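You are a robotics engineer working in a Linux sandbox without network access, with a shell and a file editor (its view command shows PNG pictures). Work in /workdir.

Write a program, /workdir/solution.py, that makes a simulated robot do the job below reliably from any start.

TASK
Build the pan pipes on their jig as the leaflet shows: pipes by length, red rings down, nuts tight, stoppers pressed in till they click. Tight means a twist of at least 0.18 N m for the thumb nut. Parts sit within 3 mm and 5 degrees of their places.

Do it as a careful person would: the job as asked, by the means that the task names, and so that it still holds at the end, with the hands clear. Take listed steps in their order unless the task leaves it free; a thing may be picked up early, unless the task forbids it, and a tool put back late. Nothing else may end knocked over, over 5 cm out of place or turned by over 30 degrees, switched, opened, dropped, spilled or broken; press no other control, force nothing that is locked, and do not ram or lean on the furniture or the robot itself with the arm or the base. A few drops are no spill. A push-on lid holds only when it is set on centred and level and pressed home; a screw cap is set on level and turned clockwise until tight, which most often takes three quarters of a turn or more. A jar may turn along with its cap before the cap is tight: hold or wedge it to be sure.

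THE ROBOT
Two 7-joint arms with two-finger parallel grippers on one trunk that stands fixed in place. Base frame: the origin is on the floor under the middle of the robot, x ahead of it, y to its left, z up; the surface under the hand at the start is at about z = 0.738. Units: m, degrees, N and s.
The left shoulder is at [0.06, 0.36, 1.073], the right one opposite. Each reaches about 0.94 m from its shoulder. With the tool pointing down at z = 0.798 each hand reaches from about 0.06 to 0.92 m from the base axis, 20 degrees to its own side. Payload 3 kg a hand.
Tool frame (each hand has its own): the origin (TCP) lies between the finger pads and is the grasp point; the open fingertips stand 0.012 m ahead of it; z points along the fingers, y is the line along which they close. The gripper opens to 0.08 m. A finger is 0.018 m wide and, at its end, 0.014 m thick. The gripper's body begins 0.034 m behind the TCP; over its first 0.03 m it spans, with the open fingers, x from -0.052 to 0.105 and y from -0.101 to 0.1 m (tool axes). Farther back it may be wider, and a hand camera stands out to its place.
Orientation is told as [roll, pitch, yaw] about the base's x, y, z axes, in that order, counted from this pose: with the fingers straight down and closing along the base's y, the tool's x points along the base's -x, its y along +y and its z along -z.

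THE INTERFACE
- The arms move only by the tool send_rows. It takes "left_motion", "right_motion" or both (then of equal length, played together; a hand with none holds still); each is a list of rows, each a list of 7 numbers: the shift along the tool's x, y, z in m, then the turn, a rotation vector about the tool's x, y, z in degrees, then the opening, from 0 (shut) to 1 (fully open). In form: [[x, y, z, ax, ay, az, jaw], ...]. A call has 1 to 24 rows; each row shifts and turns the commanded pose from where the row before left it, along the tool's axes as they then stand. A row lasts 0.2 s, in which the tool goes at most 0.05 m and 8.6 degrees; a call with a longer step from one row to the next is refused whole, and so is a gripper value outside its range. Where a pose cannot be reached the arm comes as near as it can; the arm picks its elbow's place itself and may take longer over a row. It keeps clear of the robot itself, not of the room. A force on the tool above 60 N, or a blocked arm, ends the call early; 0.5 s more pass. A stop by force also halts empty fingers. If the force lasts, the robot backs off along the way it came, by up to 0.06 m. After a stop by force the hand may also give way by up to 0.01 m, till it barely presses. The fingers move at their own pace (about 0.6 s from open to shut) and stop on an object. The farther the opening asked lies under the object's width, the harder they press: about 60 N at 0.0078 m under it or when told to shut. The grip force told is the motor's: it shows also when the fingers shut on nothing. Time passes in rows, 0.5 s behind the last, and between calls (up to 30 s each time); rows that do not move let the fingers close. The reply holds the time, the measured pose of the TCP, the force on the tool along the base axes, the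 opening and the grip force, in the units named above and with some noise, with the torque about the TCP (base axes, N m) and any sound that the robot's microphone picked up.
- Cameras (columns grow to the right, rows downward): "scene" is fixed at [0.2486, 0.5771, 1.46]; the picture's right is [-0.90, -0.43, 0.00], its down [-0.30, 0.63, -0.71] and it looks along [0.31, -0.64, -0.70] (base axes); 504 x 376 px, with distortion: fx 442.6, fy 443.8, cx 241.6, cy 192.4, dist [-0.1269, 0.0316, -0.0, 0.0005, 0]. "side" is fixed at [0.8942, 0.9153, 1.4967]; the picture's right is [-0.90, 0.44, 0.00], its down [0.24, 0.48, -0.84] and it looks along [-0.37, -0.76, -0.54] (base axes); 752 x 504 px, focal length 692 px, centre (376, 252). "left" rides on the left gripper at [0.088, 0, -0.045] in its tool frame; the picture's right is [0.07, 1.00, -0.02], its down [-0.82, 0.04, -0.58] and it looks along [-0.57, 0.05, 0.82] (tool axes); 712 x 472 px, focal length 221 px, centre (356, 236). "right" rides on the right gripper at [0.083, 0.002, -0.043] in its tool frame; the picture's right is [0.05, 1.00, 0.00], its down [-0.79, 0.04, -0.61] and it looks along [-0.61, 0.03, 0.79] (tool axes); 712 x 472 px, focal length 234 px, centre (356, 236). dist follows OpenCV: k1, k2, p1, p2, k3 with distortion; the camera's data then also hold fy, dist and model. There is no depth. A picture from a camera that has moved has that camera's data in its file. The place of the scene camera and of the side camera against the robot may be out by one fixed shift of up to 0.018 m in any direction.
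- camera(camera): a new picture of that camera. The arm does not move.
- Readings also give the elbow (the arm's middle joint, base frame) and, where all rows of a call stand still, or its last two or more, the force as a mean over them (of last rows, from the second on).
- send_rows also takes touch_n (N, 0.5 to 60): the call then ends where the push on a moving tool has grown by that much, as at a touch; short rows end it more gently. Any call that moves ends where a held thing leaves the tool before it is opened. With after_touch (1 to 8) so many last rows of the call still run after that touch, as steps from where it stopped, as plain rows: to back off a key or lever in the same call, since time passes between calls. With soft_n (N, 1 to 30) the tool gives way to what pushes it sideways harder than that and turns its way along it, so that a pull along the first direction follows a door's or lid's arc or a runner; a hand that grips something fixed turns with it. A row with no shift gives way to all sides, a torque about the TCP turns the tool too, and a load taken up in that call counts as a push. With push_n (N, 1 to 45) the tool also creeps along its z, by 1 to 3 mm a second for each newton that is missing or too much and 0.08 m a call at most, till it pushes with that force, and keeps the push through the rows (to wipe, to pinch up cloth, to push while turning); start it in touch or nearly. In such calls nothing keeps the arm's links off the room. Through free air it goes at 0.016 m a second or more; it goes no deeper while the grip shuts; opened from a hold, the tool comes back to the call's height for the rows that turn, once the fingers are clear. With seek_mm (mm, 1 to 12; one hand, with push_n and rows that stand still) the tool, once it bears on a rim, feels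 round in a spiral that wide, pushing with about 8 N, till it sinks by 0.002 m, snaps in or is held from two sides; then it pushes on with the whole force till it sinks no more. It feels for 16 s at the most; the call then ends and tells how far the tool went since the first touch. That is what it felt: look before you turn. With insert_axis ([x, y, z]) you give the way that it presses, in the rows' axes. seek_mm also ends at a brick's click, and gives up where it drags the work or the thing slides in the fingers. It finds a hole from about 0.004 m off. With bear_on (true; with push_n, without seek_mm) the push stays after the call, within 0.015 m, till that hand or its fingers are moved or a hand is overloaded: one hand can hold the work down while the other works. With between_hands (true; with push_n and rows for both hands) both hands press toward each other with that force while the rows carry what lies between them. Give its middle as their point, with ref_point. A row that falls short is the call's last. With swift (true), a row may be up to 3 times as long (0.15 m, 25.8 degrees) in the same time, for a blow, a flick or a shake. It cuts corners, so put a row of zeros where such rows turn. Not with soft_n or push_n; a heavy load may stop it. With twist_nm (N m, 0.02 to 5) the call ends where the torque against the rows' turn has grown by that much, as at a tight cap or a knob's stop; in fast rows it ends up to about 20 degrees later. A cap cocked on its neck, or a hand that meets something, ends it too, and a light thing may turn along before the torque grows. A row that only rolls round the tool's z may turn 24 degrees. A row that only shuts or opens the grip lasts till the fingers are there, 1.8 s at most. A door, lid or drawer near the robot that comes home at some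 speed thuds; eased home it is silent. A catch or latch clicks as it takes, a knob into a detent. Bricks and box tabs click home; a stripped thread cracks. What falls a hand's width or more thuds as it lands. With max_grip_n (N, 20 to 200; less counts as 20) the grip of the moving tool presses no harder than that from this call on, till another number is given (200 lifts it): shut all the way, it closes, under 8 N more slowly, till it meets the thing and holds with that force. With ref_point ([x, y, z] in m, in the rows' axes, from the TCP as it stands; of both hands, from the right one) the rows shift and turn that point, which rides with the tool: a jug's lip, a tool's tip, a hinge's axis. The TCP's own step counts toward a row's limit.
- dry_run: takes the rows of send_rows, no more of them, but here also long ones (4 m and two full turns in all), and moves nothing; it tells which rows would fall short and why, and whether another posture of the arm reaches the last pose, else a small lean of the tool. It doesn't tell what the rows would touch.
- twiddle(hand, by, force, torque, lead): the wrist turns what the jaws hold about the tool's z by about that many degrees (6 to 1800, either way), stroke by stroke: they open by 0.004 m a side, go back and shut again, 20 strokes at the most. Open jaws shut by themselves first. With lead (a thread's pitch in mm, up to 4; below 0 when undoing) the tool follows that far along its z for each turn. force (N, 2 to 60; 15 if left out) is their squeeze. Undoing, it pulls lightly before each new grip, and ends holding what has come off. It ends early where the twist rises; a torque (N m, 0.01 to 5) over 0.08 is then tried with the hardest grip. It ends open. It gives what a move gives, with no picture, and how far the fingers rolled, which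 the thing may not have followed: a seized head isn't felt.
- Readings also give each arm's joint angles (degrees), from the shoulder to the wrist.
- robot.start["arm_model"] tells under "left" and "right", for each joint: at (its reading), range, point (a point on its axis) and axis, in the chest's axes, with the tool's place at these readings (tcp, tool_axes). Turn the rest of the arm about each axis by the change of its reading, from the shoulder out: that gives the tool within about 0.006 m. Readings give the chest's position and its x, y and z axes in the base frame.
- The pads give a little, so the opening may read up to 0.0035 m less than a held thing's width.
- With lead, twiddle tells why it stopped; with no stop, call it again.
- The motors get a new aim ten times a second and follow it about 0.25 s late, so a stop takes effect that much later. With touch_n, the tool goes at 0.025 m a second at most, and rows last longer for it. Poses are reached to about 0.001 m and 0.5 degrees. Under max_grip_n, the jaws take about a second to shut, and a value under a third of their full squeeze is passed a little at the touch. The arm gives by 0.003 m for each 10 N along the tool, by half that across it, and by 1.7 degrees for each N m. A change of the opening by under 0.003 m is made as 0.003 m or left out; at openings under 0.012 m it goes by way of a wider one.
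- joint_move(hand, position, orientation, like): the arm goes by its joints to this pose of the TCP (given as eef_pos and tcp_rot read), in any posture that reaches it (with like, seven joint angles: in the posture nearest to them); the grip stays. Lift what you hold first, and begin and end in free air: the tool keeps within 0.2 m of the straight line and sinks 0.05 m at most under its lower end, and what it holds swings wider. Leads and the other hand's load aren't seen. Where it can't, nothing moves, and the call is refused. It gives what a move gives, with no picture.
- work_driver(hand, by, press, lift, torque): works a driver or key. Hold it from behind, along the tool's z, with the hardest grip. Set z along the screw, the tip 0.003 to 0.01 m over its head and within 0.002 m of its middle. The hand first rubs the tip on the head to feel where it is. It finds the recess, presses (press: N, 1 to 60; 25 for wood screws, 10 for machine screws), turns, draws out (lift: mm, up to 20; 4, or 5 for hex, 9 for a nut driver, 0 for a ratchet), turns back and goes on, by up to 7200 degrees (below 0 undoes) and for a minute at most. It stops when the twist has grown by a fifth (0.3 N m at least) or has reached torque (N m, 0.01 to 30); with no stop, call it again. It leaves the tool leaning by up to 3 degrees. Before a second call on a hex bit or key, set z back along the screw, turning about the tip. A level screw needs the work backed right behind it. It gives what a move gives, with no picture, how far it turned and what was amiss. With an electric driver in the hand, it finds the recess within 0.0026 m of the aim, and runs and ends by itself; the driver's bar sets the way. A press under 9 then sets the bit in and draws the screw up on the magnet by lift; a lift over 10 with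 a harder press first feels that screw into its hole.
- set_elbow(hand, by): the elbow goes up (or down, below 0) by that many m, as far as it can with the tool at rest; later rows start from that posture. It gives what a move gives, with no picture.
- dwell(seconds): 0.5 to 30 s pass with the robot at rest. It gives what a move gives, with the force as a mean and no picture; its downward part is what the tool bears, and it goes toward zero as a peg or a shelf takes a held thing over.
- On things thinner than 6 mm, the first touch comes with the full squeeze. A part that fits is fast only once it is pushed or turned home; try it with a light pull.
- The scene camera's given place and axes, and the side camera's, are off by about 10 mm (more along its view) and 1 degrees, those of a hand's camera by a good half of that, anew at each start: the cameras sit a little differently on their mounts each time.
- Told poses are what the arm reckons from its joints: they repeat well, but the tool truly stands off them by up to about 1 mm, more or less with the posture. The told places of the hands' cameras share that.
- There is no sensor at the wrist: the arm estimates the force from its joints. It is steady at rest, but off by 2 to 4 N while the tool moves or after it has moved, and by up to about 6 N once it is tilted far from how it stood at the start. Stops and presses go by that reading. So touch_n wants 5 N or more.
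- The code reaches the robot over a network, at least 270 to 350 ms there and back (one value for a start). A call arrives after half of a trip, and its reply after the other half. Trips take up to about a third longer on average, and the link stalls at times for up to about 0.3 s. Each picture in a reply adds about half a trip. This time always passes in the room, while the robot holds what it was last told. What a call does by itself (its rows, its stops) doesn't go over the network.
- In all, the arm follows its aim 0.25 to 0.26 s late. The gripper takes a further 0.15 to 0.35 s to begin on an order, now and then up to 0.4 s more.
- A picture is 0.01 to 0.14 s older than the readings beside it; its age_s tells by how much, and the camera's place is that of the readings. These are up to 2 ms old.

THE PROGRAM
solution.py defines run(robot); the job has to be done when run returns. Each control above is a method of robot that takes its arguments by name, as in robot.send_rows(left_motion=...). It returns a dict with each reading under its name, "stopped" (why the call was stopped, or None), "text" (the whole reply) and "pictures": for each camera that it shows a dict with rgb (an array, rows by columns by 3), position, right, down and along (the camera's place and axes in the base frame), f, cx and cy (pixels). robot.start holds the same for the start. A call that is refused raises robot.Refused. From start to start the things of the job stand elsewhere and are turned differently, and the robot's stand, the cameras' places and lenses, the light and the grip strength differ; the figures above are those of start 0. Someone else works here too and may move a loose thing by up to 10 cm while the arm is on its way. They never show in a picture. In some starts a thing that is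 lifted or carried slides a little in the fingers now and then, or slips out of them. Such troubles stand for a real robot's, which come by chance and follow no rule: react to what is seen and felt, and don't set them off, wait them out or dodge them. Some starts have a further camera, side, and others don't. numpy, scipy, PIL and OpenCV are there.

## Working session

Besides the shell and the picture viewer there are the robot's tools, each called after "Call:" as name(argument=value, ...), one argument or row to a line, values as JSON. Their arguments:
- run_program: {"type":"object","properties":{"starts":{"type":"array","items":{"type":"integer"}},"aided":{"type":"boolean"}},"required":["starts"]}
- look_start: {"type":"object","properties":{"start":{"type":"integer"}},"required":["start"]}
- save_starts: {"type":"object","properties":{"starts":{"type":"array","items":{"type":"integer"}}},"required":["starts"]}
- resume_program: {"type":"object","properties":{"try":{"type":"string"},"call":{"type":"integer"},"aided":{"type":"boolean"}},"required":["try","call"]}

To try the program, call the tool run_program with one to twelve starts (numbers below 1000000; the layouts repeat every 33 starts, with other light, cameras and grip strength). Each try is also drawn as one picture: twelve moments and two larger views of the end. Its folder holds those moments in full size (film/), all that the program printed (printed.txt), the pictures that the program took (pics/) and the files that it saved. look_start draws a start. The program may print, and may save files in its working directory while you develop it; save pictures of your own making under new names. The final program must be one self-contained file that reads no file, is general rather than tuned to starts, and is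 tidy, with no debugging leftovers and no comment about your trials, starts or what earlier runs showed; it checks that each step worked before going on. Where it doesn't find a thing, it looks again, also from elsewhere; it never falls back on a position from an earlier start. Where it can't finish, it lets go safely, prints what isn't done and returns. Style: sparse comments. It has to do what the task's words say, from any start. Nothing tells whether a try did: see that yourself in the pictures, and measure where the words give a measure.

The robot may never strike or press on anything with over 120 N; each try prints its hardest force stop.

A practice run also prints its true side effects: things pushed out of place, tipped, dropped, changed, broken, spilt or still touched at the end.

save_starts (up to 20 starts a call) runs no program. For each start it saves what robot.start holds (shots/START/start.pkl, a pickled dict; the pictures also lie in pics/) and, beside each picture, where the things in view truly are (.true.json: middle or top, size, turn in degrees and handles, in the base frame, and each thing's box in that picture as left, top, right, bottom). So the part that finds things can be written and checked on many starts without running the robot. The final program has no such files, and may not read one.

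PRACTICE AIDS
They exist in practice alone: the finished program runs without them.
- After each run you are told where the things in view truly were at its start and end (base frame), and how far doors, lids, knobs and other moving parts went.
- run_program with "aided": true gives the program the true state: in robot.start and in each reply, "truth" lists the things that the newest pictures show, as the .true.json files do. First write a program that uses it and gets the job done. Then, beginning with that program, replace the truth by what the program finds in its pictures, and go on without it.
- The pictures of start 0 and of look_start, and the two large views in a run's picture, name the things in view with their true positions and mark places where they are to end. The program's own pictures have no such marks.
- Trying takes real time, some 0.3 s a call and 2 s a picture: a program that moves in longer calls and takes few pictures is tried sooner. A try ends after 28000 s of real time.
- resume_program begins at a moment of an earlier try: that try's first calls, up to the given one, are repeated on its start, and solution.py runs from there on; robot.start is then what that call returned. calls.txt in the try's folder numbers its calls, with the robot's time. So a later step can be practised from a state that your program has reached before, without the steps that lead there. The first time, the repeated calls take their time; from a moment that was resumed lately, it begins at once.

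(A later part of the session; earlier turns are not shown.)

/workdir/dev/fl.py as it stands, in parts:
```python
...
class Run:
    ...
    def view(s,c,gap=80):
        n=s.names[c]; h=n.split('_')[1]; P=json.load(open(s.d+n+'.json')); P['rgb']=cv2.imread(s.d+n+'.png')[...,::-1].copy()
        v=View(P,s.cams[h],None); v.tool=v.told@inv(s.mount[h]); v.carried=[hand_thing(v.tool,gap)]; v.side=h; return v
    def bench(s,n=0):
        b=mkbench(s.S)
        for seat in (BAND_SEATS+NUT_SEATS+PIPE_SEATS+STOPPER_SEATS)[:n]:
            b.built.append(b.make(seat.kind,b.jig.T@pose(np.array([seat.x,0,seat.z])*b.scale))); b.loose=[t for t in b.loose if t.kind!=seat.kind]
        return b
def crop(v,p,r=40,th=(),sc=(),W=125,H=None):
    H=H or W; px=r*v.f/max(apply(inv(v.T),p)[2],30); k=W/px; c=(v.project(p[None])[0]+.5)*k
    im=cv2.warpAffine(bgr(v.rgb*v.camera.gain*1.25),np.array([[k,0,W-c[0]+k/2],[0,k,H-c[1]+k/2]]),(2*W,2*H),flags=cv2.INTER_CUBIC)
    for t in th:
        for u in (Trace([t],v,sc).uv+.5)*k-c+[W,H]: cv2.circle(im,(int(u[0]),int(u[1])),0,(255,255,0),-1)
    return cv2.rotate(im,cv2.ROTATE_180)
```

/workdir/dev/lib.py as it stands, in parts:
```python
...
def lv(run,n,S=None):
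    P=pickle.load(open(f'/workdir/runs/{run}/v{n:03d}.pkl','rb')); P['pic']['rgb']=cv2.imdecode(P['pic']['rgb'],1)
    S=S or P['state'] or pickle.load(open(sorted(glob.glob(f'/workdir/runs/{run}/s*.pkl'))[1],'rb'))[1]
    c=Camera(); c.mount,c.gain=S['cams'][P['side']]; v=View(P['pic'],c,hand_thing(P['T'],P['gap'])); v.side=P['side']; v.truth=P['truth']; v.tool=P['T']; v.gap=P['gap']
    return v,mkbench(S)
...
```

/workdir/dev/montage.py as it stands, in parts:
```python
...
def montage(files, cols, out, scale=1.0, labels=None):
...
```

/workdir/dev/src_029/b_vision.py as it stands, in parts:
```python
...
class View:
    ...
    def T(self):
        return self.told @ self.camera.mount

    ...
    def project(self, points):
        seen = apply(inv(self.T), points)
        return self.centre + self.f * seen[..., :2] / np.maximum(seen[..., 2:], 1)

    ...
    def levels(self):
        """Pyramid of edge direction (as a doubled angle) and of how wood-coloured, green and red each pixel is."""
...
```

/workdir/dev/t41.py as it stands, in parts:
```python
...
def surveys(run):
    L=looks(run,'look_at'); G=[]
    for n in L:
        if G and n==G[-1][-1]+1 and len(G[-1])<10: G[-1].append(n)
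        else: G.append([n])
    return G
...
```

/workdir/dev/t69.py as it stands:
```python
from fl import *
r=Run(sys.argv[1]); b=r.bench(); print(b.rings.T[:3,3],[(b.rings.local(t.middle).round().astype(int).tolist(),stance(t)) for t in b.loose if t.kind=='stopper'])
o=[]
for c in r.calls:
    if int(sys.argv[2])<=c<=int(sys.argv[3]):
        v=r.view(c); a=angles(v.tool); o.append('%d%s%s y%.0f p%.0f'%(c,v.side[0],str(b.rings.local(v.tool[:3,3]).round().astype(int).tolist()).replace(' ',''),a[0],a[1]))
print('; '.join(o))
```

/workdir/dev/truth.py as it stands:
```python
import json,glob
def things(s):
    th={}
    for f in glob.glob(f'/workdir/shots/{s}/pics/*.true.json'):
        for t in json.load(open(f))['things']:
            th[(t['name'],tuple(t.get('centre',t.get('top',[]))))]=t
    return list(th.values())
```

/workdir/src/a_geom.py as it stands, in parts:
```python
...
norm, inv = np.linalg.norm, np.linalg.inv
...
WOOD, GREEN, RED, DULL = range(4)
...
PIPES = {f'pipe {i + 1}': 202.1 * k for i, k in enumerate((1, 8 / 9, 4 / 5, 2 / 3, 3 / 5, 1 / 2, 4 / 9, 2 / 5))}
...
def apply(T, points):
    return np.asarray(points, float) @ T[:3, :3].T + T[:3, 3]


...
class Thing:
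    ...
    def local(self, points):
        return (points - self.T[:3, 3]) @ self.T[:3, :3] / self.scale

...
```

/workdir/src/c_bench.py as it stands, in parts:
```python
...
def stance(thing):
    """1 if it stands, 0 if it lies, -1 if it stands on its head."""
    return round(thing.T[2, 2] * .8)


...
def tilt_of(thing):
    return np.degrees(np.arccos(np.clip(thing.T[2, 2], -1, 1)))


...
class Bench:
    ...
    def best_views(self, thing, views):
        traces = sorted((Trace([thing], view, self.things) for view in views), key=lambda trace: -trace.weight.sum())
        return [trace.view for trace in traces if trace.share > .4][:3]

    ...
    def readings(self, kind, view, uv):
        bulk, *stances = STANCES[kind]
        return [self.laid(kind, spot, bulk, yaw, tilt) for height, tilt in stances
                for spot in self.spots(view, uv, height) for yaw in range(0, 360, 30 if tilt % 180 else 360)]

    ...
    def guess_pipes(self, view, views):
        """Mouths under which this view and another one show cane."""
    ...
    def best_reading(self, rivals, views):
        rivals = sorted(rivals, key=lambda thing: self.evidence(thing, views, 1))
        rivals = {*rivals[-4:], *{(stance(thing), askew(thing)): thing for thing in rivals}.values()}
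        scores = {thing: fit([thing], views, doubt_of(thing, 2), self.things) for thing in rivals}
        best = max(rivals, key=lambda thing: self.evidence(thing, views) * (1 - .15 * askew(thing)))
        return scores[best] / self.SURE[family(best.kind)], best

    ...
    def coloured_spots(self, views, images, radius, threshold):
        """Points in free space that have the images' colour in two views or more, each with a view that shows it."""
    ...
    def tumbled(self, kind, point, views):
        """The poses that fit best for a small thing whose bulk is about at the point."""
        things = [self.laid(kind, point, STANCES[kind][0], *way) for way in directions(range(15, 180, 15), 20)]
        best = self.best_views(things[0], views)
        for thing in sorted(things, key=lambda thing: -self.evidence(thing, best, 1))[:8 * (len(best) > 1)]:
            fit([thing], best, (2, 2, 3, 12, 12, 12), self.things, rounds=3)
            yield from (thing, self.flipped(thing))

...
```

```bash
cd /workdir/dev; cat > t74.py <<'E'
from fl import *
from t43 import play,surveys
run='023_start14'; g=[g for g in surveys(run) if g[-1]==191][0]; b=lv(run,191)[1]; V=[lv(run,n)[0] for n in g]
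p,v=b.coloured_spots(V,[v.levels[0][1][...,GREEN] for v in V],7,.25)[0]
R=[*b.readings('stopper',v,v.project(p)),*b.tumbled('stopper',p,V)]; F=list(filter(b.is_free,R)); best=b.best_views(R[-1],V); print(len(R),len(F),len(best))
c,x=b.best_reading(F,best); print(c,b.rings.local(x.middle),tilt_of(x))
ims=[crop(w,p,30,[x],b.things,100) for w in best[:2]]
run='028_start16'; b=lv(run,121)[1]; x=[t for t in b.loose if t.kind=='stopper'][0]; print(b.rings.local(x.middle),tilt_of(x))
ims+=[crop(lv(run,n)[0],x.middle,40,[t for t in lv(run,m)[1].loose if t.kind=='stopper'],b.things,100) for n,m in ((1,18),(124,121),(131,132),(132,132))]
print([(b.rings.local(t.middle).round(1).tolist(),stance(t)) for m in (18,131,132) for t in lv(run,m)[1].loose if t.kind=='stopper' and norm(t.middle-x.middle)<40])
montage(ims,6,'m.png')
E
OMP_NUM_THREADS=1 python3 t74.py; grep -c . ../runs/029_start25/calls.txt; OMP_NUM_THREADS=1 python3 t69.py 029_start25 640 1100 | cut -c1-2300
```

```text
30 30 3
0.9831407947822933 [56.42 45.65  8.25] 93.0
[-191.1   125.75    1.4 ] 180.0
[([-189.8, 125.7, 1.4], -1), ([-190.9, 126.4, 1.4], -1), ([-191.1, 126.5, 1.4], -1)]
1583
cal 8 0.08
cal 8 0.09
missing ['pipe 1', 'pipe 7']
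[600.11  26.65 749.36] [([-86, 31, 8], 0), ([72, 0, 11], 1), ([57, -32, 8], 0), ([-4, 25, 8], 0), ([136, -14, 11], 1), ([-139, 3, 11], 1), ([151, 34, 8], 0), ([-166, 21, 11], 1)]
640l[328,-115,202] y-3 p0; 649l[7,65,197] y-3 p0; 652l[7,65,197] y-3 p0; 665r[-4,68,276] y12 p-18; 668r[-3,67,199] y12 p-18; 676r[53,-51,306] y102 p-18; 679r[53,-107,246] y102 p-18; 685r[53,-105,214] y102 p-18; 695l[250,-136,262] y-3 p0; 698l[250,-138,185] y-3 p0; 707l[117,66,177] y-3 p-0; 710l[117,66,177] y-3 p-0; 722r[108,70,268] y12 p-18; 725r[109,70,191] y12 p-18; 734r[30,-50,298] y102 p-18; 737r[30,-106,238] y102 p-18; 743r[31,-105,206] y102 p-18; 753r[-267,-65,240] y102 p-18; 756r[-266,-68,163] y102 p-18; 766r[8,-50,272] y102 p-18; 769r[9,-105,210] y102 p-18; 775r[8,-104,172] y102 p-18; 778r[-292,-144,229] y12 p-18; 781r[-291,-145,151] y12 p-18; 790r[-15,-50,259] y102 p-18; 793r[-15,-106,198] y102 p-19; 800r[-17,-105,165] y102 p-18; 803r[-288,-113,198] y102 p-18; 806r[-288,-114,120] y102 p-18; 815r[-40,-49,228] y102 p-18; 818r[-39,-106,167] y102 p-17; 824r[-38,-105,135] y102 p-17; 831l[335,-56,182] y-0 p-1; 834l[335,-55,105] y-0 p-0; 844l[6,66,107] y-3 p0; 847l[6,66,108] y-3 p5; 859r[-1,72,198] y-3 p-0; 862r[1,82,198] y-3 p-0; 865r[1,82,120] y-3 p-0; 873r[-64,-50,228] y102 p-0; 876r[-64,-105,167] y102 p-1; 885r[-64,-50,238] y102 p5; 888r[-65,-105,178] y102 p4; 896r[-66,-50,238] y102 p4; 899r[-66,-104,178] y102 p2; 907r[-64,-50,237] y102 p2; 910r[-64,-104,175] y102 p0; 918r[-64,-49,234] y102 p1; 921r[-65,-104,175] y102 p-1; 929r[-64,-49,235] y102 p-1; 932r[-63,-105,173] y102 p-2; 941r[-64,-50,235] y102 p-2; 944r[-64,-105,173] y102 p-4; 952r[-63,-50,233] y102 p-7; 955r[-64,-105,173] y102 p-6; 963r[-64,-51,235] y102 p-2; 966r[-63,-105,169] y102 p-6; 974r[-63,-50,234] y102 p-5; 977r[-64,-105,173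] y102 p-6; 987r[-2,78,119] y-3 p-7; 990r[-2,77,118] y-3 p-8; 1004r[-2,77,186] y12 p-18; 1007r[-5,80,198] y42 p-0; 1010r[-8,84,198] y72 p-0; 1013r[-9,83,121] y72 p-0; 1016r[-6,82,199] y57 p-0; 1019r[1,77,199] y-168 p-0; 1022r[1,70,187] y162 p-18; 1025r[-2,68,110] y162 p-18; 1033r[-63,-49,217] y102 p-18; 1036r[-63,-105,164] y102 p-6; 1044r[-62,-49,224] y102 p-5; 1047r[-63,-105,162] y101 p-7; 1056r[-62,-49,226] y101 p-5; 1059r[-63,-104,165] y102 p-7; 1067r[-63,-55,265] y102 p-7; 1070r[-63,-105,164] y102 p-9; 1078r[-63,-49,224] y102 p-9; 1081r[-64,-105,163] y102 p-10; 1089r[-63,-49,224] y101 p-11; 1092r[-63,-103,163] y101 p-12; 1100r[-61,-50,223] y101 p-11
```

View /workdir/dev/m.png

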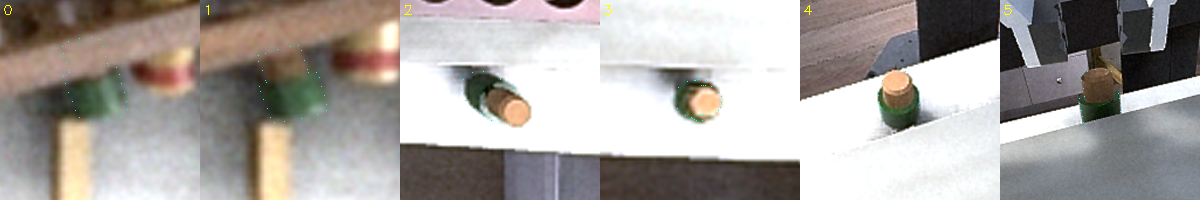

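```bash
cd /workdir/dev; OMP_NUM_THREADS=1 python3 t69.py 029_start25 1130 1220 | cut -c170-1200; cat > t70.py <<'E'
from fl import *
r=Run('029_start25'); b=r.bench(); print(b.scale)
ims=[]
for c in (831,844,859,865,873,876,885,888,987,1004,1025,1033):
    v=r.view(c,17); ims.append(crop(v,apply(v.tool,[0,0,150 if c in (831,859,1004) else 70]),60,W=110,H=150))
montage(ims,6,'m.png')
E
OMP_NUM_THREADS=1 python3 t70.py
```

```text
 11], 1)]
p30; 1189r[-214,-32,271] y-0 p30; 1192r[-98,64,271] y-0 p30; 1195r[-90,-18,271] y-0 p30; 1201l[89,-90,271] y-0 p30; 1204l[109,56,271] y-0 p30; 1207l[220,-103,271] y-0 p30; 1210l[289,57,271] y-0 p30; 1213l[339,-103,270] y-0 p30; 1220r[-333,-51,198] y42 p0
0.991020173958198
```

View /workdir/dev/m.png

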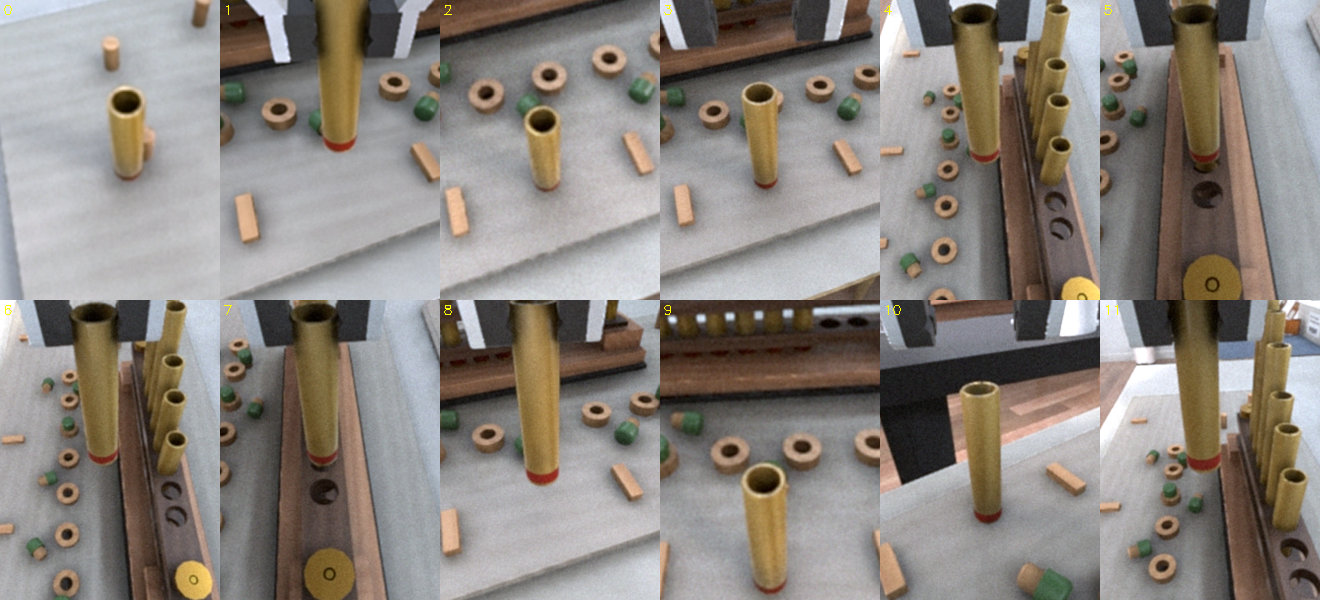

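Call:
save_starts(
  starts=[20,21,22,23,24,25,26,27,28,29,30],
)

```text
shots/20: start.pkl, pics/000_scene.true.json, pics/000_right.true.json, pics/000_left.true.json, pics/000_side.true.json
shots/21: start.pkl, pics/000_scene.true.json, pics/000_right.true.json, pics/000_left.true.json, pics/000_side.true.json
shots/22: start.pkl, pics/000_scene.true.json, pics/000_right.true.json, pics/000_left.true.json, pics/000_side.true.json
shots/23: start.pkl, pics/000_scene.true.json, pics/000_right.true.json, pics/000_left.true.json, pics/000_side.true.json
shots/24: start.pkl, pics/000_scene.true.json, pics/000_right.true.json, pics/000_left.true.json, pics/000_side.true.json
shots/25: start.pkl, pics/000_scene.true.json, pics/000_right.true.json, pics/000_left.true.json, pics/000_side.true.json
shots/26: start.pkl, pics/000_scene.true.json, pics/000_right.true.json, pics/000_left.true.json, pics/000_side.true.json
shots/27: start.pkl, pics/000_scene.true.json, pics/000_right.true.json, pics/000_left.true.json, pics/000_side.true.json
shots/28: start.pkl, pics/000_scene.true.json, pics/000_right.true.json, pics/000_left.true.json, pics/000_side.true.json
shots/29: start.pkl, pics/000_scene.true.json, pics/000_right.true.json, pics/000_left.true.json, pics/000_side.true.json
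shots/30: start.pkl, pics/000_scene.true.json, pics/000_right.true.json, pics/000_left.true.json, pics/000_side.true.json
```

```bash
cd /workdir/dev; cat > t75.py <<'E'
from fl import *
from truth import things as TT
for st in map(int,sys.argv[1:]):
    r=Run(f'029_start{st}'); b=r.bench(); P=[np.array(x['centre'])*1000 for x in TT(st) if x['name']=='cane pipe']; P.sort(key=lambda p:-p[2])
    print(st,b.rings.T[:2,3].round(),[(k,round(norm(t.middle-p))) for k,p in zip(PIPES,P) for t in b.loose if t.kind==k and norm(t.middle-p)>3],b.missing,flush=True)
E
export OMP_NUM_THREADS=1; (python3 t75.py 20 21 22 23 24 > /tmp/a.txt 2>&1 & python3 t75.py 25 26 27 28 29 30 > /tmp/b.txt 2>&1; wait); cat /tmp/a.txt /tmp/b.txt | grep -v "^cal\|^missing"
```

```text
20 [ 581. -197.] [] []
21 [ 440. -148.] [] []
22 [456.  30.] [] []
23 [658. -33.] [] ['pipe 3']
24 [589. -57.] [] []
25 [600.  27.] [('pipe 8', 654)] ['pipe 1', 'pipe 7']
26 [ 424. -193.] [] []
27 [479.  63.] [] []
28 [642.  71.] [] []
29 [608. -61.] [] []
30 [ 614. -157.] [] ['pipe 1']
```

```bash
cd /workdir/dev; cat > t76.py <<'E'
from fl import *
from truth import things as TT
st=25; r=Run(f'029_start{st}'); b=r.bench(); b.loose=[]; V=[r.view(r.calls[n]) for n in (1,4,6,7,8,9,12,14,15,16)]
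P=[np.array(x['centre'])*1000 for x in TT(st) if x['name']=='cane pipe']; P.sort(key=lambda p:-p[2]); print([b.rings.local(p).round().astype(int).tolist() for p in P])
for i,v in enumerate(V):
    print(i,[(round(-e),t[0].kind[-1],b.rings.local(t[0].T[:3,3]).round().astype(int).tolist()) for e,t in b.guess_pipes(v,V)])
b=r.bench(); x=[t for t in b.loose if t.kind=='pipe 8']; print(b.rings.local(x[0].middle))
montage([crop(v,P[6],90,x,b.things,150) for v in V[2:5]],4,'m.png')
E
OMP_NUM_THREADS=1 python3 t76.py
```

```text
[[-256, -154, 101], [321, -115, 89], [243, -137, 80], [-261, -64, 66], [-289, -149, 60], [232, -59, 50], [-326, -54, 44], [330, -58, 40]]
0 []
1 []
2 [(49, '5', [-289, -150, 0]), (43, '7', [-326, -55, 0]), (45, '8', [-327, -55, 0]), (54, '4', [-261, -65, 0])]
3 [(49, '5', [-289, -150, 0]), (43, '7', [-326, -55, 0]), (54, '4', [-261, -65, 0])]
4 [(50, '4', [-261, -63, 0]), (49, '5', [-289, -150, 0]), (43, '7', [-326, -55, 0]), (45, '8', [-327, -55, 0]), (54, '4', [-261, -65, 0])]
5 [(53, '6', [231, -59, 0]), (43, '7', [-326, -55, 0])]
6 []
7 [(56, '3', [243, -137, 0]), (53, '6', [231, -59, 0]), (41, '6', [232, -60, 0]), (38, '6', [233, -60, 0]), (25, '8', [330, -57, 0]), (64, '2', [322, -115, 0])]
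8 [(57, '3', [243, -137, 0]), (53, '6', [231, -59, 0]), (41, '6', [232, -60, 0]), (39, '6', [232, -60, 0]), (25, '8', [330, -57, 0]), (64, '2', [322, -115, 0])]
9 [(56, '3', [243, -137, 0]), (53, '6', [231, -59, 0]), (25, '8', [330, -57, 0])]
[-329.93  -55.79   40.42]
```

View /workdir/dev/m.png

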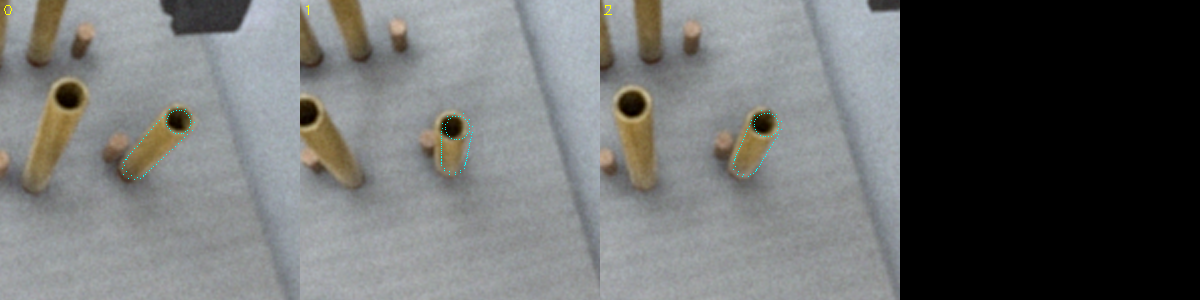

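```bash
cd /workdir; ls; ls dev src; wc -l src/*; cat src/a_geom.py src/b_vision.py
```

```text
dev
pics
runs
shots
solution.py
src
start0
dev:
base0.py
base1.py
bench1.pkl
bench14.pkl
bench17.pkl
bench18.pkl
bench3.pkl
bench33.pkl
bench36.pkl
bench4.pkl
bench43.pkl
bench67.pkl
bench7.pkl
bench8.pkl
build.py
cal0_left.npy
cal0_right.npy
cal5.pkl
cv
dr
e1.py
e2.py
e3.py
e30.py
e40.py
e41.py
e42.py
e43.py
e44.py
e45.py
e46.py
e50.py
e51.py
e52.py
e53.py
e54.py
e55.py
ed.py
fake.py
fl.py
frames.pkl
hv
lf
lg
lib.py
m.png
m1.png
montage.py
nuts.py
o1.txt
o2.txt
plot.py
sm
src_019
src_020
src_024
src_026
src_027
src_029
sv
t1.py
t10.py
t11.py
t12.py
t13.py
t14.py
t15.py
t16.py
t2.py
t20.py
t21.py
t22.py
t23.py
t24.py
t3.py
t30.py
t31.py
t32.py
t33.py
t4.py
t40.py
t41.py
t42.py
t43.py
t44.py
t45.py
t46.py
t47.py
t48.py
t49.py
t5.py
t50.py
t51.py
t52.py
t53.py
t54.py
t55.py
t56.py
t57.py
t58.py
t59.py
t6.py
t60.py
t61.py
t62.py
t63.py
t64.py
t65.py
t66.py
t67.py
t68.py
t69.py
t7.py
t70.py
t71.py
t72.py
t73.py
t74.py
t75.py
t76.py
t8.py
t8b.py
t9.py
truth.py
vis0.py
x1.py
x2.py

src:
a_geom.py
b_vision.py
c_bench.py
d_arm.py
e_plan.py
f_job.py
z_debug.py
   219 src/a_geom.py
   253 src/b_vision.py
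   317 src/c_bench.py
   231 src/d_arm.py
   314 src/e_plan.py
   479 src/f_job.py
   142 src/z_debug.py
  1955 total
"""Builds the pan pipes on their jig, guided by the two hand cameras. Lengths in mm, angles in degrees."""
import itertools
from collections import namedtuple
from contextlib import suppress
from functools import cached_property, lru_cache, partial

import cv2
import numpy as np
from scipy.optimize import least_squares
from scipy.spatial.transform import Rotation

norm, inv = np.linalg.norm, np.linalg.inv
UP = np.array([0., 0., 1.])
WOOD, GREEN, RED, DULL = range(4)

# Nominal sizes; the kit's scale is measured.
BAND_THICK, POST_X, POST_TOP, COLLAR_TOP = 11.7, 130.5, 55.5, 33.4
JIG_TOP, POCKET_FLOOR, POCKET_TOP = 20.7, 31.8, 38.9
BAND_TOP = POCKET_FLOOR + COLLAR_TOP + BAND_THICK
LEVELS = 0, -10, 10.2, JIG_TOP, POCKET_TOP, POCKET_FLOOR + BAND_THICK, BAND_TOP
NUT_HEIGHT, PIPE_RADIUS, SHANK, STOPPER_HEIGHT = 12.4, 8.3, 9.9, 22.3
HOLES_X = 23.05 * (3.5 - np.arange(8))
RINGS_X = 48. * (3.5 - np.arange(8))
PIPES = {f'pipe {i + 1}': 202.1 * k for i, k in enumerate((1, 8 / 9, 4 / 5, 2 / 3, 3 / 5, 1 / 2, 4 / 9, 2 / 5))}
KIT = {'post band': 1, 'plain band': 1, 'nut': 2, **dict.fromkeys(PIPES, 1), 'stopper': 8}
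# For a small thing: where its bulk is along its axis, and the bulk's height and the axis' tilt in each stance.
STANCES = {'stopper': (15.5, (8, 93), (15.7, 0), (6.6, 180)), 'nut': (8, (12, 90), (8, 0), (4.4, 180))}
# A finger in steps from its tip: half its width, its inner and outer face, and the span along the tool.
FINGER = (9, 0, 14.7, (6, 12.3)), (9, 0, 17, (0, 6)), (9, 0, 20, (-8, 0)), (10, 4, 24, (-19, -8)), (11, 9, 27, (-34, -19))


def box(x, y, z, colour=WOOD):
    return [*((a + b) / 2 for a, b in (x, y, z)), *(abs(a - b) / 2 for a, b in (x, y, z)), False, colour, 0]


def rod(x, y, radius, z, colour=WOOD, flare=0.):
    return [x, y, sum(z) / 2, radius, radius, (z[1] - z[0]) / 2, True, colour, flare]


def make_shapes():
    """Solids (centre, half sizes, round, colour, flare at the foot) and hole mouths (x, y, z, radius) of each kind of thing."""
    band = [box((-144.8, 144.8), (-14.3, 14.3), (0, BAND_THICK), DULL)]
    holes = [(x, 0, BAND_THICK, 8.95) for x in HOLES_X]
    jig, posts = [box((-158.7, 158.7), (-38, 38), (6, JIG_TOP))], []
    pegs = [rod(x, y, 5.7, (0, 26)) for x, y in ((240, -79), (240, -156), (317, -65), (317, -137),
                                                 (-240, -79), (-240, -156), (-317, -69), (-317, -146))]
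    for s in (1, -1):
        jig += [box((113.2 * s, 157 * s), (-26.7, 26.7), (JIG_TOP, POCKET_FLOOR)),
                box((145.3 * s, 157 * s), (-26.7, 26.7), (POCKET_FLOOR, POCKET_TOP))]
        jig += [box((113.2 * s, 145.3 * s), (15 * t, 26.7 * t), (POCKET_FLOOR, POCKET_TOP)) for t in (1, -1)]
        posts += [rod(POST_X * s, 0, 5.75, (BAND_THICK, COLLAR_TOP)), rod(POST_X * s, 0, 2.8, (COLLAR_TOP, POST_TOP))]
        pegs += [box((x * s - 5, x * s + 5), (61, 89.5), (0, 7.6)) for x in (60.5, 275.5)]
    shapes = {
        'rings': ([rod(x, 0, 12.5, (0, 10.2)) for x in RINGS_X], [(x, 0, 10.2, 6.2) for x in RINGS_X]),
        'pegs': (pegs, []),
        'jig': (jig, []),
        'post band': (band + posts, holes),
        'plain band': (band, holes + [(x, 0, BAND_THICK, 3.15) for x in (POST_X, -POST_X)]),
        'nut': ([rod(0, 0, 12, (3.7, NUT_HEIGHT)), rod(0, 0, 6.4, (0, 3.7))], [(0, 0, z, 2.7) for z in (NUT_HEIGHT, 0)]),
        'stopper': ([rod(0, 0, 5.85, (.6, SHANK)), rod(0, 0, 7.6, (SHANK, 21.4), GREEN, .6)], []),
    }
    for name, length in PIPES.items():
        shapes[name] = ([rod(0, 0, PIPE_RADIUS, (2, 8.7), RED), rod(0, 0, PIPE_RADIUS, (8.7, length))],
                        [(0, 0, length, 6.45)])
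    return {kind: (np.array(solids, float), holes) for kind, (solids, holes) in shapes.items()}


SHAPES = make_shapes()


def twist(step):
    T = np.eye(4)
    T[:3, :3], T[:3, 3] = cv2.Rodrigues(np.radians(step[3:6]))[0], step[:3]
    return T


def pose(at=(0, 0, 0), yaw=0., pitch=0., roll=0.):
    return twist([*at, 0, 0, yaw]) @ twist([0, 0, 0, 0, pitch, 0]) @ twist([0, 0, 0, roll, 0, 0])


def apply(T, points):
    return np.asarray(points, float) @ T[:3, :3].T + T[:3, 3]


def apart(a, b, shift, turn):
    step = inv(a) @ b
    return norm(step[:3, 3]) > shift or np.trace(step) < 2 + 2 * np.cos(np.radians(turn))


def unit(v):
    return v / (norm(v, axis=-1, keepdims=True) + 1e-12)


def heading(v):
    return np.degrees(np.arctan2(v[1], v[0]))


def wrap(angle):
    return (angle + 180) % 360 - 180


def around(radians):
    return np.stack([np.cos(radians), np.sin(radians), np.zeros_like(radians)], -1)


def spaced(n):
    return (np.arange(n) + .5) / n * 2 - 1


def directions(tilts, step):
    return [(yaw, tilt) for tilt in tilts for yaw in np.arange(0, 360, step / np.sin(np.radians(tilt)))]


@lru_cache
def surface_points(kind):
    points = []
    for *values, round_, _, _ in SHAPES[kind][0]:
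        centre, half = np.reshape(values, (2, 3))
        x, y, z = (np.linspace(-h, h, int(h / 3) + 2) for h in half)
        if round_:
            rim = np.vstack([around(spaced(max(14, int(2.5 * half[0]))) * np.pi) * half[0], np.zeros(3)])
            points += [centre + rim + h * UP for h in z]
        else:
            points.append(centre + list(itertools.product(x, y, z[[0, -1] if 'band' in kind else [-1]])))
    return np.vstack(points)


class Thing:
    """A rigid body of boxes and upright cylinders. Its z points up once it is built in, from its lowest face."""

    def __init__(self, kind, T, scale=1., shape=None):
        self.kind, self.T, self.scale = kind, T, scale
        self.solids, self.holes = shape or SHAPES[kind]
        self.height = (self.solids[:, 2] + self.solids[:, 5]).max()
        self.radius = norm(np.abs(self.solids[:, :3] - UP * self.height / 2) + self.solids[:, 3:6], axis=1).max() * scale

    def world(self, points):
        return apply(self.T, np.multiply(points, self.scale))

    def local(self, points):
        return (points - self.T[:3, 3]) @ self.T[:3, :3] / self.scale

    @property
    def middle(self):
        return self.world([0, 0, self.height / 2])

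    def cloud(self, swell=1.):
        return self.world(surface_points(self.kind) * [swell, swell, 1])

    def extents(self, carrier):
        """The lower and upper corners of boxes round the solids, with the thing riding on the carrier pose."""
        T = carrier @ self.T
        centres, halves = apply(T, self.solids[:, :3] * self.scale), self.solids[:, 3:6] @ np.abs(T[:3, :3].T) * self.scale
        return centres - halves, centres + halves

    def distance(self, points):
        x, y, z = np.abs(self.local(points).T.copy()[:, None] - self.solids.T[:3, :, None])
        half_x, half_y, half_z, round_ = self.solids.T[3:7, :, None]
        offset = np.array([np.sqrt(x * x + round_ * y * y) - half_x, np.where(round_, -np.inf, y - half_y), z - half_z])
        return (norm(np.maximum(offset, 0), axis=0) + np.minimum(offset.max(0), 0)).min(0) * self.scale

    def hides(self, eye, points, margin):
        eye = self.local(eye)
        rays = (self.local(points) - eye)[:, None] + 1e-9
        centre, half = self.solids[:, :3] - eye, self.solids[:, 3:6] + margin
        near, far = (centre - half * np.sign(rays)) / rays, (centre + half * np.sign(rays)) / rays
        a, b = (rays[..., :2] ** 2).sum(2), (rays[..., :2] * centre[:, :2]).sum(2)
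        root = np.sqrt(np.maximum(b * b - a * ((centre[:, :2] ** 2).sum(1) - half[:, 0] ** 2), 0))
        round_ = self.solids[:, 6] > 0
        near[:, round_, :2], far[:, round_, :2] = ((b - root) / a)[:, round_, None], ((b + root) / a)[:, round_, None]
        near = near.max(2)
        return ((near < far.min(2)) & (near > 0) & (near < 1)).any(1)

    def outline(self, eye):
        """Points on the edges seen from eye, with the step along the edge, the outward way and the inner colour."""
        e, parts = self.local(eye), []

        def line(middle, half, outward, colour):
            n = int(np.clip(norm(half) / 1.2, 2, 16))
            parts.append(np.hstack([middle + spaced(n)[:, None] * half,
                                    np.tile([*half * 2 / n, *outward, colour], (n, 1))]))

        def arc(centre, radius, middle, span, sign, colour):
            n = int(np.clip(radius * span * 2, 6, 28) if sign < 0 else np.clip(radius * span / 2, 5, 16))
            out = around(middle + spaced(n) * span)
            parts.append(np.hstack([centre + out * radius, np.cross(UP, out) * radius * span * 2 / n, out * sign,
                                    np.full((n, 1), colour)]))

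        for *values, round_, colour, flare in self.solids:
            centre, half = np.reshape(values, (2, 3))
            to, axes = e - centre, np.diag(half)
            if round_:
                facing, span = np.arctan2(to[1], to[0]), np.arccos(min(half[0] / norm(to[:2]), .999))
                for s in (1, -1):
                    out = around(facing + s * span)
                    line(centre + out * (half[0] + flare / 2), axes[2] - out * flare / 2, out, colour)
                    rim = (facing + np.pi, np.pi - span) if to[2] * s > half[2] else (facing, span)
                    arc(centre + s * axes[2], half[0] + flare * (s < 0), *rim, 1, colour)
            else:
                for (i, j, k), s in itertools.product(itertools.permutations(range(3)), (1, -1)):
                    if abs(to[i]) > half[i] and not (to[j] * s > half[j] and j > i):
                        line(centre + np.sign(to[i]) * axes[i] + s * axes[j], axes[k], unit(s * axes[j]), colour)
        for *centre, radius in self.holes:
            outward = UP if centre[2] else -UP
            if (e - centre) @ outward > 0:
                arc(centre + .12 * outward, radius, 0, np.pi, -1, DULL if 'band' in self.kind else WOOD)
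        rows, R = np.vstack(parts), self.T[:3, :3]
        points, along, outward = self.world(rows[:, :3]), rows[:, 3:6] @ R.T, rows[:, 6:9] @ R.T
        keep = (self.distance(points + .4 * outward) > .1) & ~self.hides(eye, points, -.15)
        return points[keep], along[keep], outward[keep], rows[keep, 9].astype(int)


def hand_thing(T, gap):
    solids = [box((-21, 21), (-102, 102), (-112, -34)), box((-53, -21), (-20, 20), (-112, -42)),
              box((70, 118), (-26, 26), (-90, -44)), box((21, 95), (-22, 22), (-130, -72)),
              box((-33, 33), (-90, 90), (-160, -80)), rod(0, 0, 48, (-290, -112))]
    for s, (half, inner, outer, z) in itertools.product((1, -1), FINGER):
        solids.append(box((-half, half), (s * (gap / 2 + inner), s * (gap / 2 + outer)), z))
    return Thing('hand', T, shape=(np.array(solids, float), []))
def sample(image, uv):
    uv = np.asarray(uv, 'f4')
    values = cv2.remap(image, uv.reshape(-1, uv.shape[-2], 2), None, cv2.INTER_CUBIC)
    return values.reshape(uv.shape[:-1] + image.shape[2:])


def blur(image, sigma):
    return cv2.GaussianBlur(image, (0, 0), sigma)


def slopes(image):
    return cv2.Scharr(image, cv2.CV_32F, 1, 0) / 32, cv2.Scharr(image, cv2.CV_32F, 0, 1) / 32


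def ramp(values, low, high):
    return np.clip((values - low) / (high - low), 0, 1)


class Camera:
    """What is learnt about a hand camera: how it truly sits, and its colour cast."""

    def __init__(self):
        self.mount, self.gain = np.eye(4), np.ones(3)


class View:
    def __init__(self, picture, camera, hand):
        self.rgb, self.f, self.camera, self.carried = np.asarray(picture['rgb']), picture['f'], camera, [hand]
        self.centre = np.array([picture['cx'], picture['cy']]) - .5
        self.told = pose(np.multiply(picture['position'], 1000))
        u, _, vt = np.linalg.svd(np.transpose([picture[axis] for axis in ('right', 'down', 'along')]))
        self.told[:3, :3] = u @ vt

    @property
    def T(self):
        return self.told @ self.camera.mount

    @property
    def eye(self):
        return self.T[:3, 3]

    def project(self, points):
        seen = apply(inv(self.T), points)
        return self.centre + self.f * seen[..., :2] / np.maximum(seen[..., 2:], 1)

    def ray(self, uv):
        xy = (uv - self.centre) / self.f
        return unit(np.concatenate([xy, np.ones_like(xy[..., :1])], -1) @ self.T[:3, :3].T)

    def on_level(self, uv, z):
        ray = self.ray(uv)
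        return self.eye + ray * (z - self.eye[2]) / np.minimum(ray[..., 2:], -1e-3)

    def in_line(self, thing, others):
        eye = self.eye
        across = np.eye(3) - np.outer(*[unit(thing.middle - eye)] * 2)
        return [other for other in others if norm(across @ (other.middle - eye)) < thing.radius + other.radius]

    def shows(self, points, scene=()):
        uv = self.project(points)
        seen = ((uv > 4) & (uv < np.array(self.rgb.shape[1::-1]) - 5)).all(1)
        for thing in (*self.carried, *scene):
            seen[seen] = ~thing.hides(self.eye, points[seen], .8 if thing in self.carried else -.15)
        return seen

    def shows_wood(self, points):
        wood = sample(self.levels[0][1], self.project(points))[:, WOOD]
        return wood.sum() > 3 and (wood - .7) @ self.shows(points) > .5

    @cached_property
    def features(self):
        r, g, b = cv2.split(np.log(blur(self.rgb.astype('f4'), .5) * self.camera.gain.astype('f4') + 20))
        return cv2.merge([(r + g + b) / 3, r - b, 1.5 * (g - r)])

    @cached_property
    def redness(self):
        return np.maximum(-self.features[..., 2] - .2, 0) ** 2

    def tints(self, known):
        """How much each pixel looks like a band's wood and like brass; by half where a known thing may be the cause."""
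        shade = np.ones(self.rgb.shape[:2], 'f4')
        for thing in known:
            for solid in thing.solids:
                corners = thing.world(solid[:3] + solid[3:6] * list(itertools.product((1, -1), repeat=3)))
                cv2.fillConvexPoly(shade, cv2.convexHull(self.project(corners).round().astype('i4')), .5)
        bright, warm, green = cv2.split(self.features)
        wood = ramp(bright, 5.05, 4.85) * ramp(green, -.08, -.16) * ramp(warm, .7, .45)
        return cv2.merge([wood * shade, ramp(warm, .6, 1) * shade])

    @cached_property
    def levels(self):
        """Pyramid of edge direction (as a doubled angle) and of how wood-coloured, green and red each pixel is."""
        gx, gy = slopes(self.features)
        xx, yy, xy = (gx * gx).sum(2), (gy * gy).sum(2), (gx * gy).sum(2)
        strength = cv2.dilate(xx + yy, np.ones((3, 3))) + 3 * np.median(xx + yy) + 1e-4
        _, warm, green = cv2.split(blur(self.features, .6))
        leafy = ramp(np.minimum(green, green + 1.5 * warm), .06, .16)
        colours = [ramp(warm, .04, .14) * ramp(.15 * warm - green, -.03, .05), leafy, ramp(-green, .3, .5), 1 - leafy]
        levels = [(cv2.merge([(xx - yy) / strength, 2 * xy / strength]), cv2.merge(colours))]
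        for _ in range(4):
            levels.append(tuple(cv2.pyrDown(image) for image in levels[-1]))
        return levels

    def discs(self, frame, half, *rims):
        """Map, 1.5 mm a cell in the frame's plane, of how well each rim (radius, feature, sign) fits there."""
        to_plane = np.array([[1.5, 0, -half[0]], [0, 1.5, -half[1]], [0, 0, 0], [0, 0, 1]])
        lens = np.array([[self.f, 0, self.centre[0], 0], [0, self.f, self.centre[1], 0], [0, 0, 1, 0]])
        flat = cv2.warpPerspective(self.features, lens @ inv(self.T) @ frame @ to_plane,
                                   (int(half[0] / .75), int(half[1] / .75)),
                                   flags=cv2.INTER_CUBIC | cv2.WARP_INVERSE_MAP)
        score = 0
        for radius, feature, sign in rims:
            gx, gy = slopes(flat[..., feature])
            size = sign * (np.hypot(gx, gy) + .015)
            y, x = np.mgrid[-12:13, -12:13] * 1.5 + 1e-6
            ring = np.exp(-(np.hypot(x, y) - radius) ** 2 / 1.2)
            ring /= -ring.sum() * np.hypot(x, y) * len(rims)
            score = score + cv2.filter2D(gx / size, -1, ring * x) + cv2.filter2D(gy / size, -1, ring * y)
        return score, (frame @ to_plane)[:3]


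class Trace:
    """The outline of a group of things in one view, and how it shifts there under small motions of the group."""

    def __init__(self, group, view, scene, frame=np.eye(4)):
        self.view, parts, self.total = view, [], 1e-9
        for thing in group:
            points, along, outward, colour = thing.outline(view.eye)
            uv = view.project(points)
            step = view.project(points + along / 10) - uv
            weight = np.minimum(norm(step, axis=1) * 5, 1)
            normal = unit(step[:, ::-1] * [1, -1])
            normal *= np.sign(((view.project(points + outward / 10) - uv) * normal).sum(1))[:, None]
            seen = view.shows(points, view.in_line(thing, {*group, *scene} - {thing}))
            parts.append([a[seen] for a in (points, uv, normal, weight, colour)])
            self.total += weight.sum()
        points, self.uv, self.normal, self.weight, self.colour = map(np.concatenate, zip(*parts))
        arm, axes = points - frame[:3, 3], frame[:3, :3].T
        motions = [*axes, *(np.cross(axis, arm) * np.pi / 180 for axis in axes), arm / 100]
        self.shifts = np.array([view.project(points + m / 10) - self.uv for m in motions], 'f4') * 10
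        self.share = self.weight.sum() / self.total

    def match(self, steps=np.zeros((1, 7)), level=0):
        """For each step, the summed weight of outline points that lie on an edge with the right colour inside."""
        if not len(self.uv):
            return np.zeros(len(steps))
        edges, colours = self.view.levels[level]
        uv = (self.uv.astype('f4') + np.tensordot(steps.astype('f4'), self.shifts, 1)) / 2 ** level
        (nx, ny), normal = self.normal.T, self.normal.astype('f4')
        edge = sample(edges, uv)
        edge = edge[..., 0] * (nx * nx - ny * ny) + edge[..., 1] * 2 * nx * ny
        inner = sample(colours, (uv if level else uv.mean(0, keepdims=True)) - normal * (1 if level else 1.5))
        inner = inner[:, np.arange(len(nx)), self.colour]
        return (np.maximum(edge, 0) * (.15 + .85 * inner)) @ self.weight

    def score(self, level=0):
        return self.match(level=level)[0] / (self.weight.sum() + 2)

    def evidence(self, level=0):
        return self.match(level=level)[0] - .25 * self.weight.sum()


def fit(group, views, spread, scene=(), frame=None, rounds=2):
    """Moves the group onto the edges in the views; spread gives the doubt in x, y, z, their turns and size (%)."""
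    random, spread = np.random.default_rng(0), np.array([*spread, 0][:7], float)
    frame = pose(group[0].middle, heading(group[0].T[:3, 0])) if frame is None else frame
    free, done = spread > 0, np.zeros(7)
    for turn in range(rounds):
        traces = [Trace(group, view, scene, frame) for view in views]
        shifts = np.concatenate([trace.shifts for trace in traces], 1).reshape(7, -1)[free]
        if not shifts.size:
            return 0.
        pixels = shifts @ shifts.T * 2 / shifts.shape[1]
        mean, cov = np.zeros(free.sum()), np.diag(spread[free] ** 2)
        if turn:
            cov = inv(inv(cov) + pixels / 1.5 ** 2)
        for _ in range(16):
            width = np.sqrt(np.trace(cov @ pixels))
            if width < .12:
                break
            steps = np.zeros((60 * free.sum(), 7))
            steps[:, free] = random.multivariate_normal(mean, cov, len(steps))
            level = int(np.clip(np.log2(width / .9), 0, 4))
            scores = sum(trace.match(steps, level) for trace in traces)
            scores *= np.exp(-.004 * (((steps + done)[:, free] / spread[free]) ** 2).sum(1))
            best = steps[np.argsort(-scores)[:len(steps) // 8]][:, free]
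            cov = .25 * cov + .75 * (np.atleast_2d(np.cov(best.T)) + .2 * np.outer(*[best.mean(0) - mean] * 2))
            mean = best.mean(0)
        step = np.zeros(7)
        step[free] = mean
        motion, done = frame @ twist(step) @ inv(frame), done + step
        frame = motion @ frame
        for thing in group:
            thing.T, thing.scale = motion @ thing.T, thing.scale * (1 + step[6] / 100)
    return sum(trace.match(step[None])[0] for trace in traces) / (sum(t.weight.sum() for t in traces) + 2)


def peaks(image, threshold, count):
    rows, columns = np.nonzero((image == cv2.dilate(image, np.ones((7, 7)))) & (image > threshold))
    return np.c_[columns, rows][np.argsort(-image[rows, columns])[:count]].astype(float)


def find_discs(score, to_world, threshold, count):
    return [to_world @ [*peak, 1] for peak in peaks(score, threshold, count)]


def find_rows(score, to_world, places, count):
    """Poses of the best straight rows of discs at the given places, x pointing to the robot's left."""
    wide, found = cv2.dilate(score, np.ones((3, 3))) + score / 4, []
    ways = around(np.radians(np.arange(0, 360, .75)))[:, None, :2]
    for first, stretch in itertools.product(peaks(score, .4, 40), (.94, .96, .98, 1, 1.02, 1.04, 1.06)):
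        cells = first + ways * ((places[0] - places) * stretch / 1.5)[:, None]
        totals = sample(wide, cells).mean(1)
        ends = np.c_[cells[totals.argmax(), [0, -1]], [1, 1]] @ to_world.T
        found.append((totals.max(), ends.mean(0), heading(ends[0] - ends[1]) % 180))
    rows = []
    for total, middle, yaw in sorted(found, key=lambda row: -row[0]):
        if total > .45 and len(rows) < count and all(norm(apply(inv(T), middle) / [10, 1, 1]) > 15 for T in rows):
            rows.append(pose(middle, yaw))
    return rows


def find_blobs(view, image, z, radius, threshold, count):
    pixels = radius * view.f / (view.eye[2] - z)
    return peaks(blur(image, .55 * pixels), threshold, count)


def calibrate(sightings, rings):
    """Finds the camera's mount and the row of rings that explain where the views saw the rings' centres."""
    camera, centres = sightings[0][0].camera, np.array(rings.holes)[:, :3]

    def misses(q):
        camera.mount, rings.T, rings.scale = twist(q), pose(q[6:9], q[9]), q[10] / 100
        return np.concatenate([(view.project(rings.world(centres)) - uv)[seen].ravel() for view, uv, seen in sightings])

    start = np.r_[np.zeros(6), rings.T[:3, 3], heading(rings.T[:3, 0]), 100]
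    doubt = np.array([8, 8, 8, .7, .7, .7, 30, 30, 10, 5, 3]) * 5
    best = least_squares(lambda q: np.r_[misses(q), (q - start) / doubt], start, loss='soft_l1', f_scale=.4).x
    return np.sqrt(np.mean(misses(best) ** 2))


def centre_rings(rings, views):
    """Slides the row by whole rings to where most of them are seen."""
    rows = [Thing('rings', rings.T @ pose([x * rings.scale, 0, 0]), rings.scale) for x in RINGS_X[:5] - RINGS_X[2]]
    rings.T = max(rows, key=lambda row: sum(Trace([row], view, ()).evidence() for view in views)).T


def sight_rings(view, rings, doubt):
    seen = Thing('rings', rings.T, rings.scale)
    fit([seen], [view], (doubt, doubt, doubt / 2, 0, 0, 1))
    score = fit([seen], [view], (1, 1, 2, 0, .7, .4))
    centres = seen.world(np.array(seen.holes)[:, :3])
    return (view, view.project(centres), view.shows(centres)) if score > .4 else None
```

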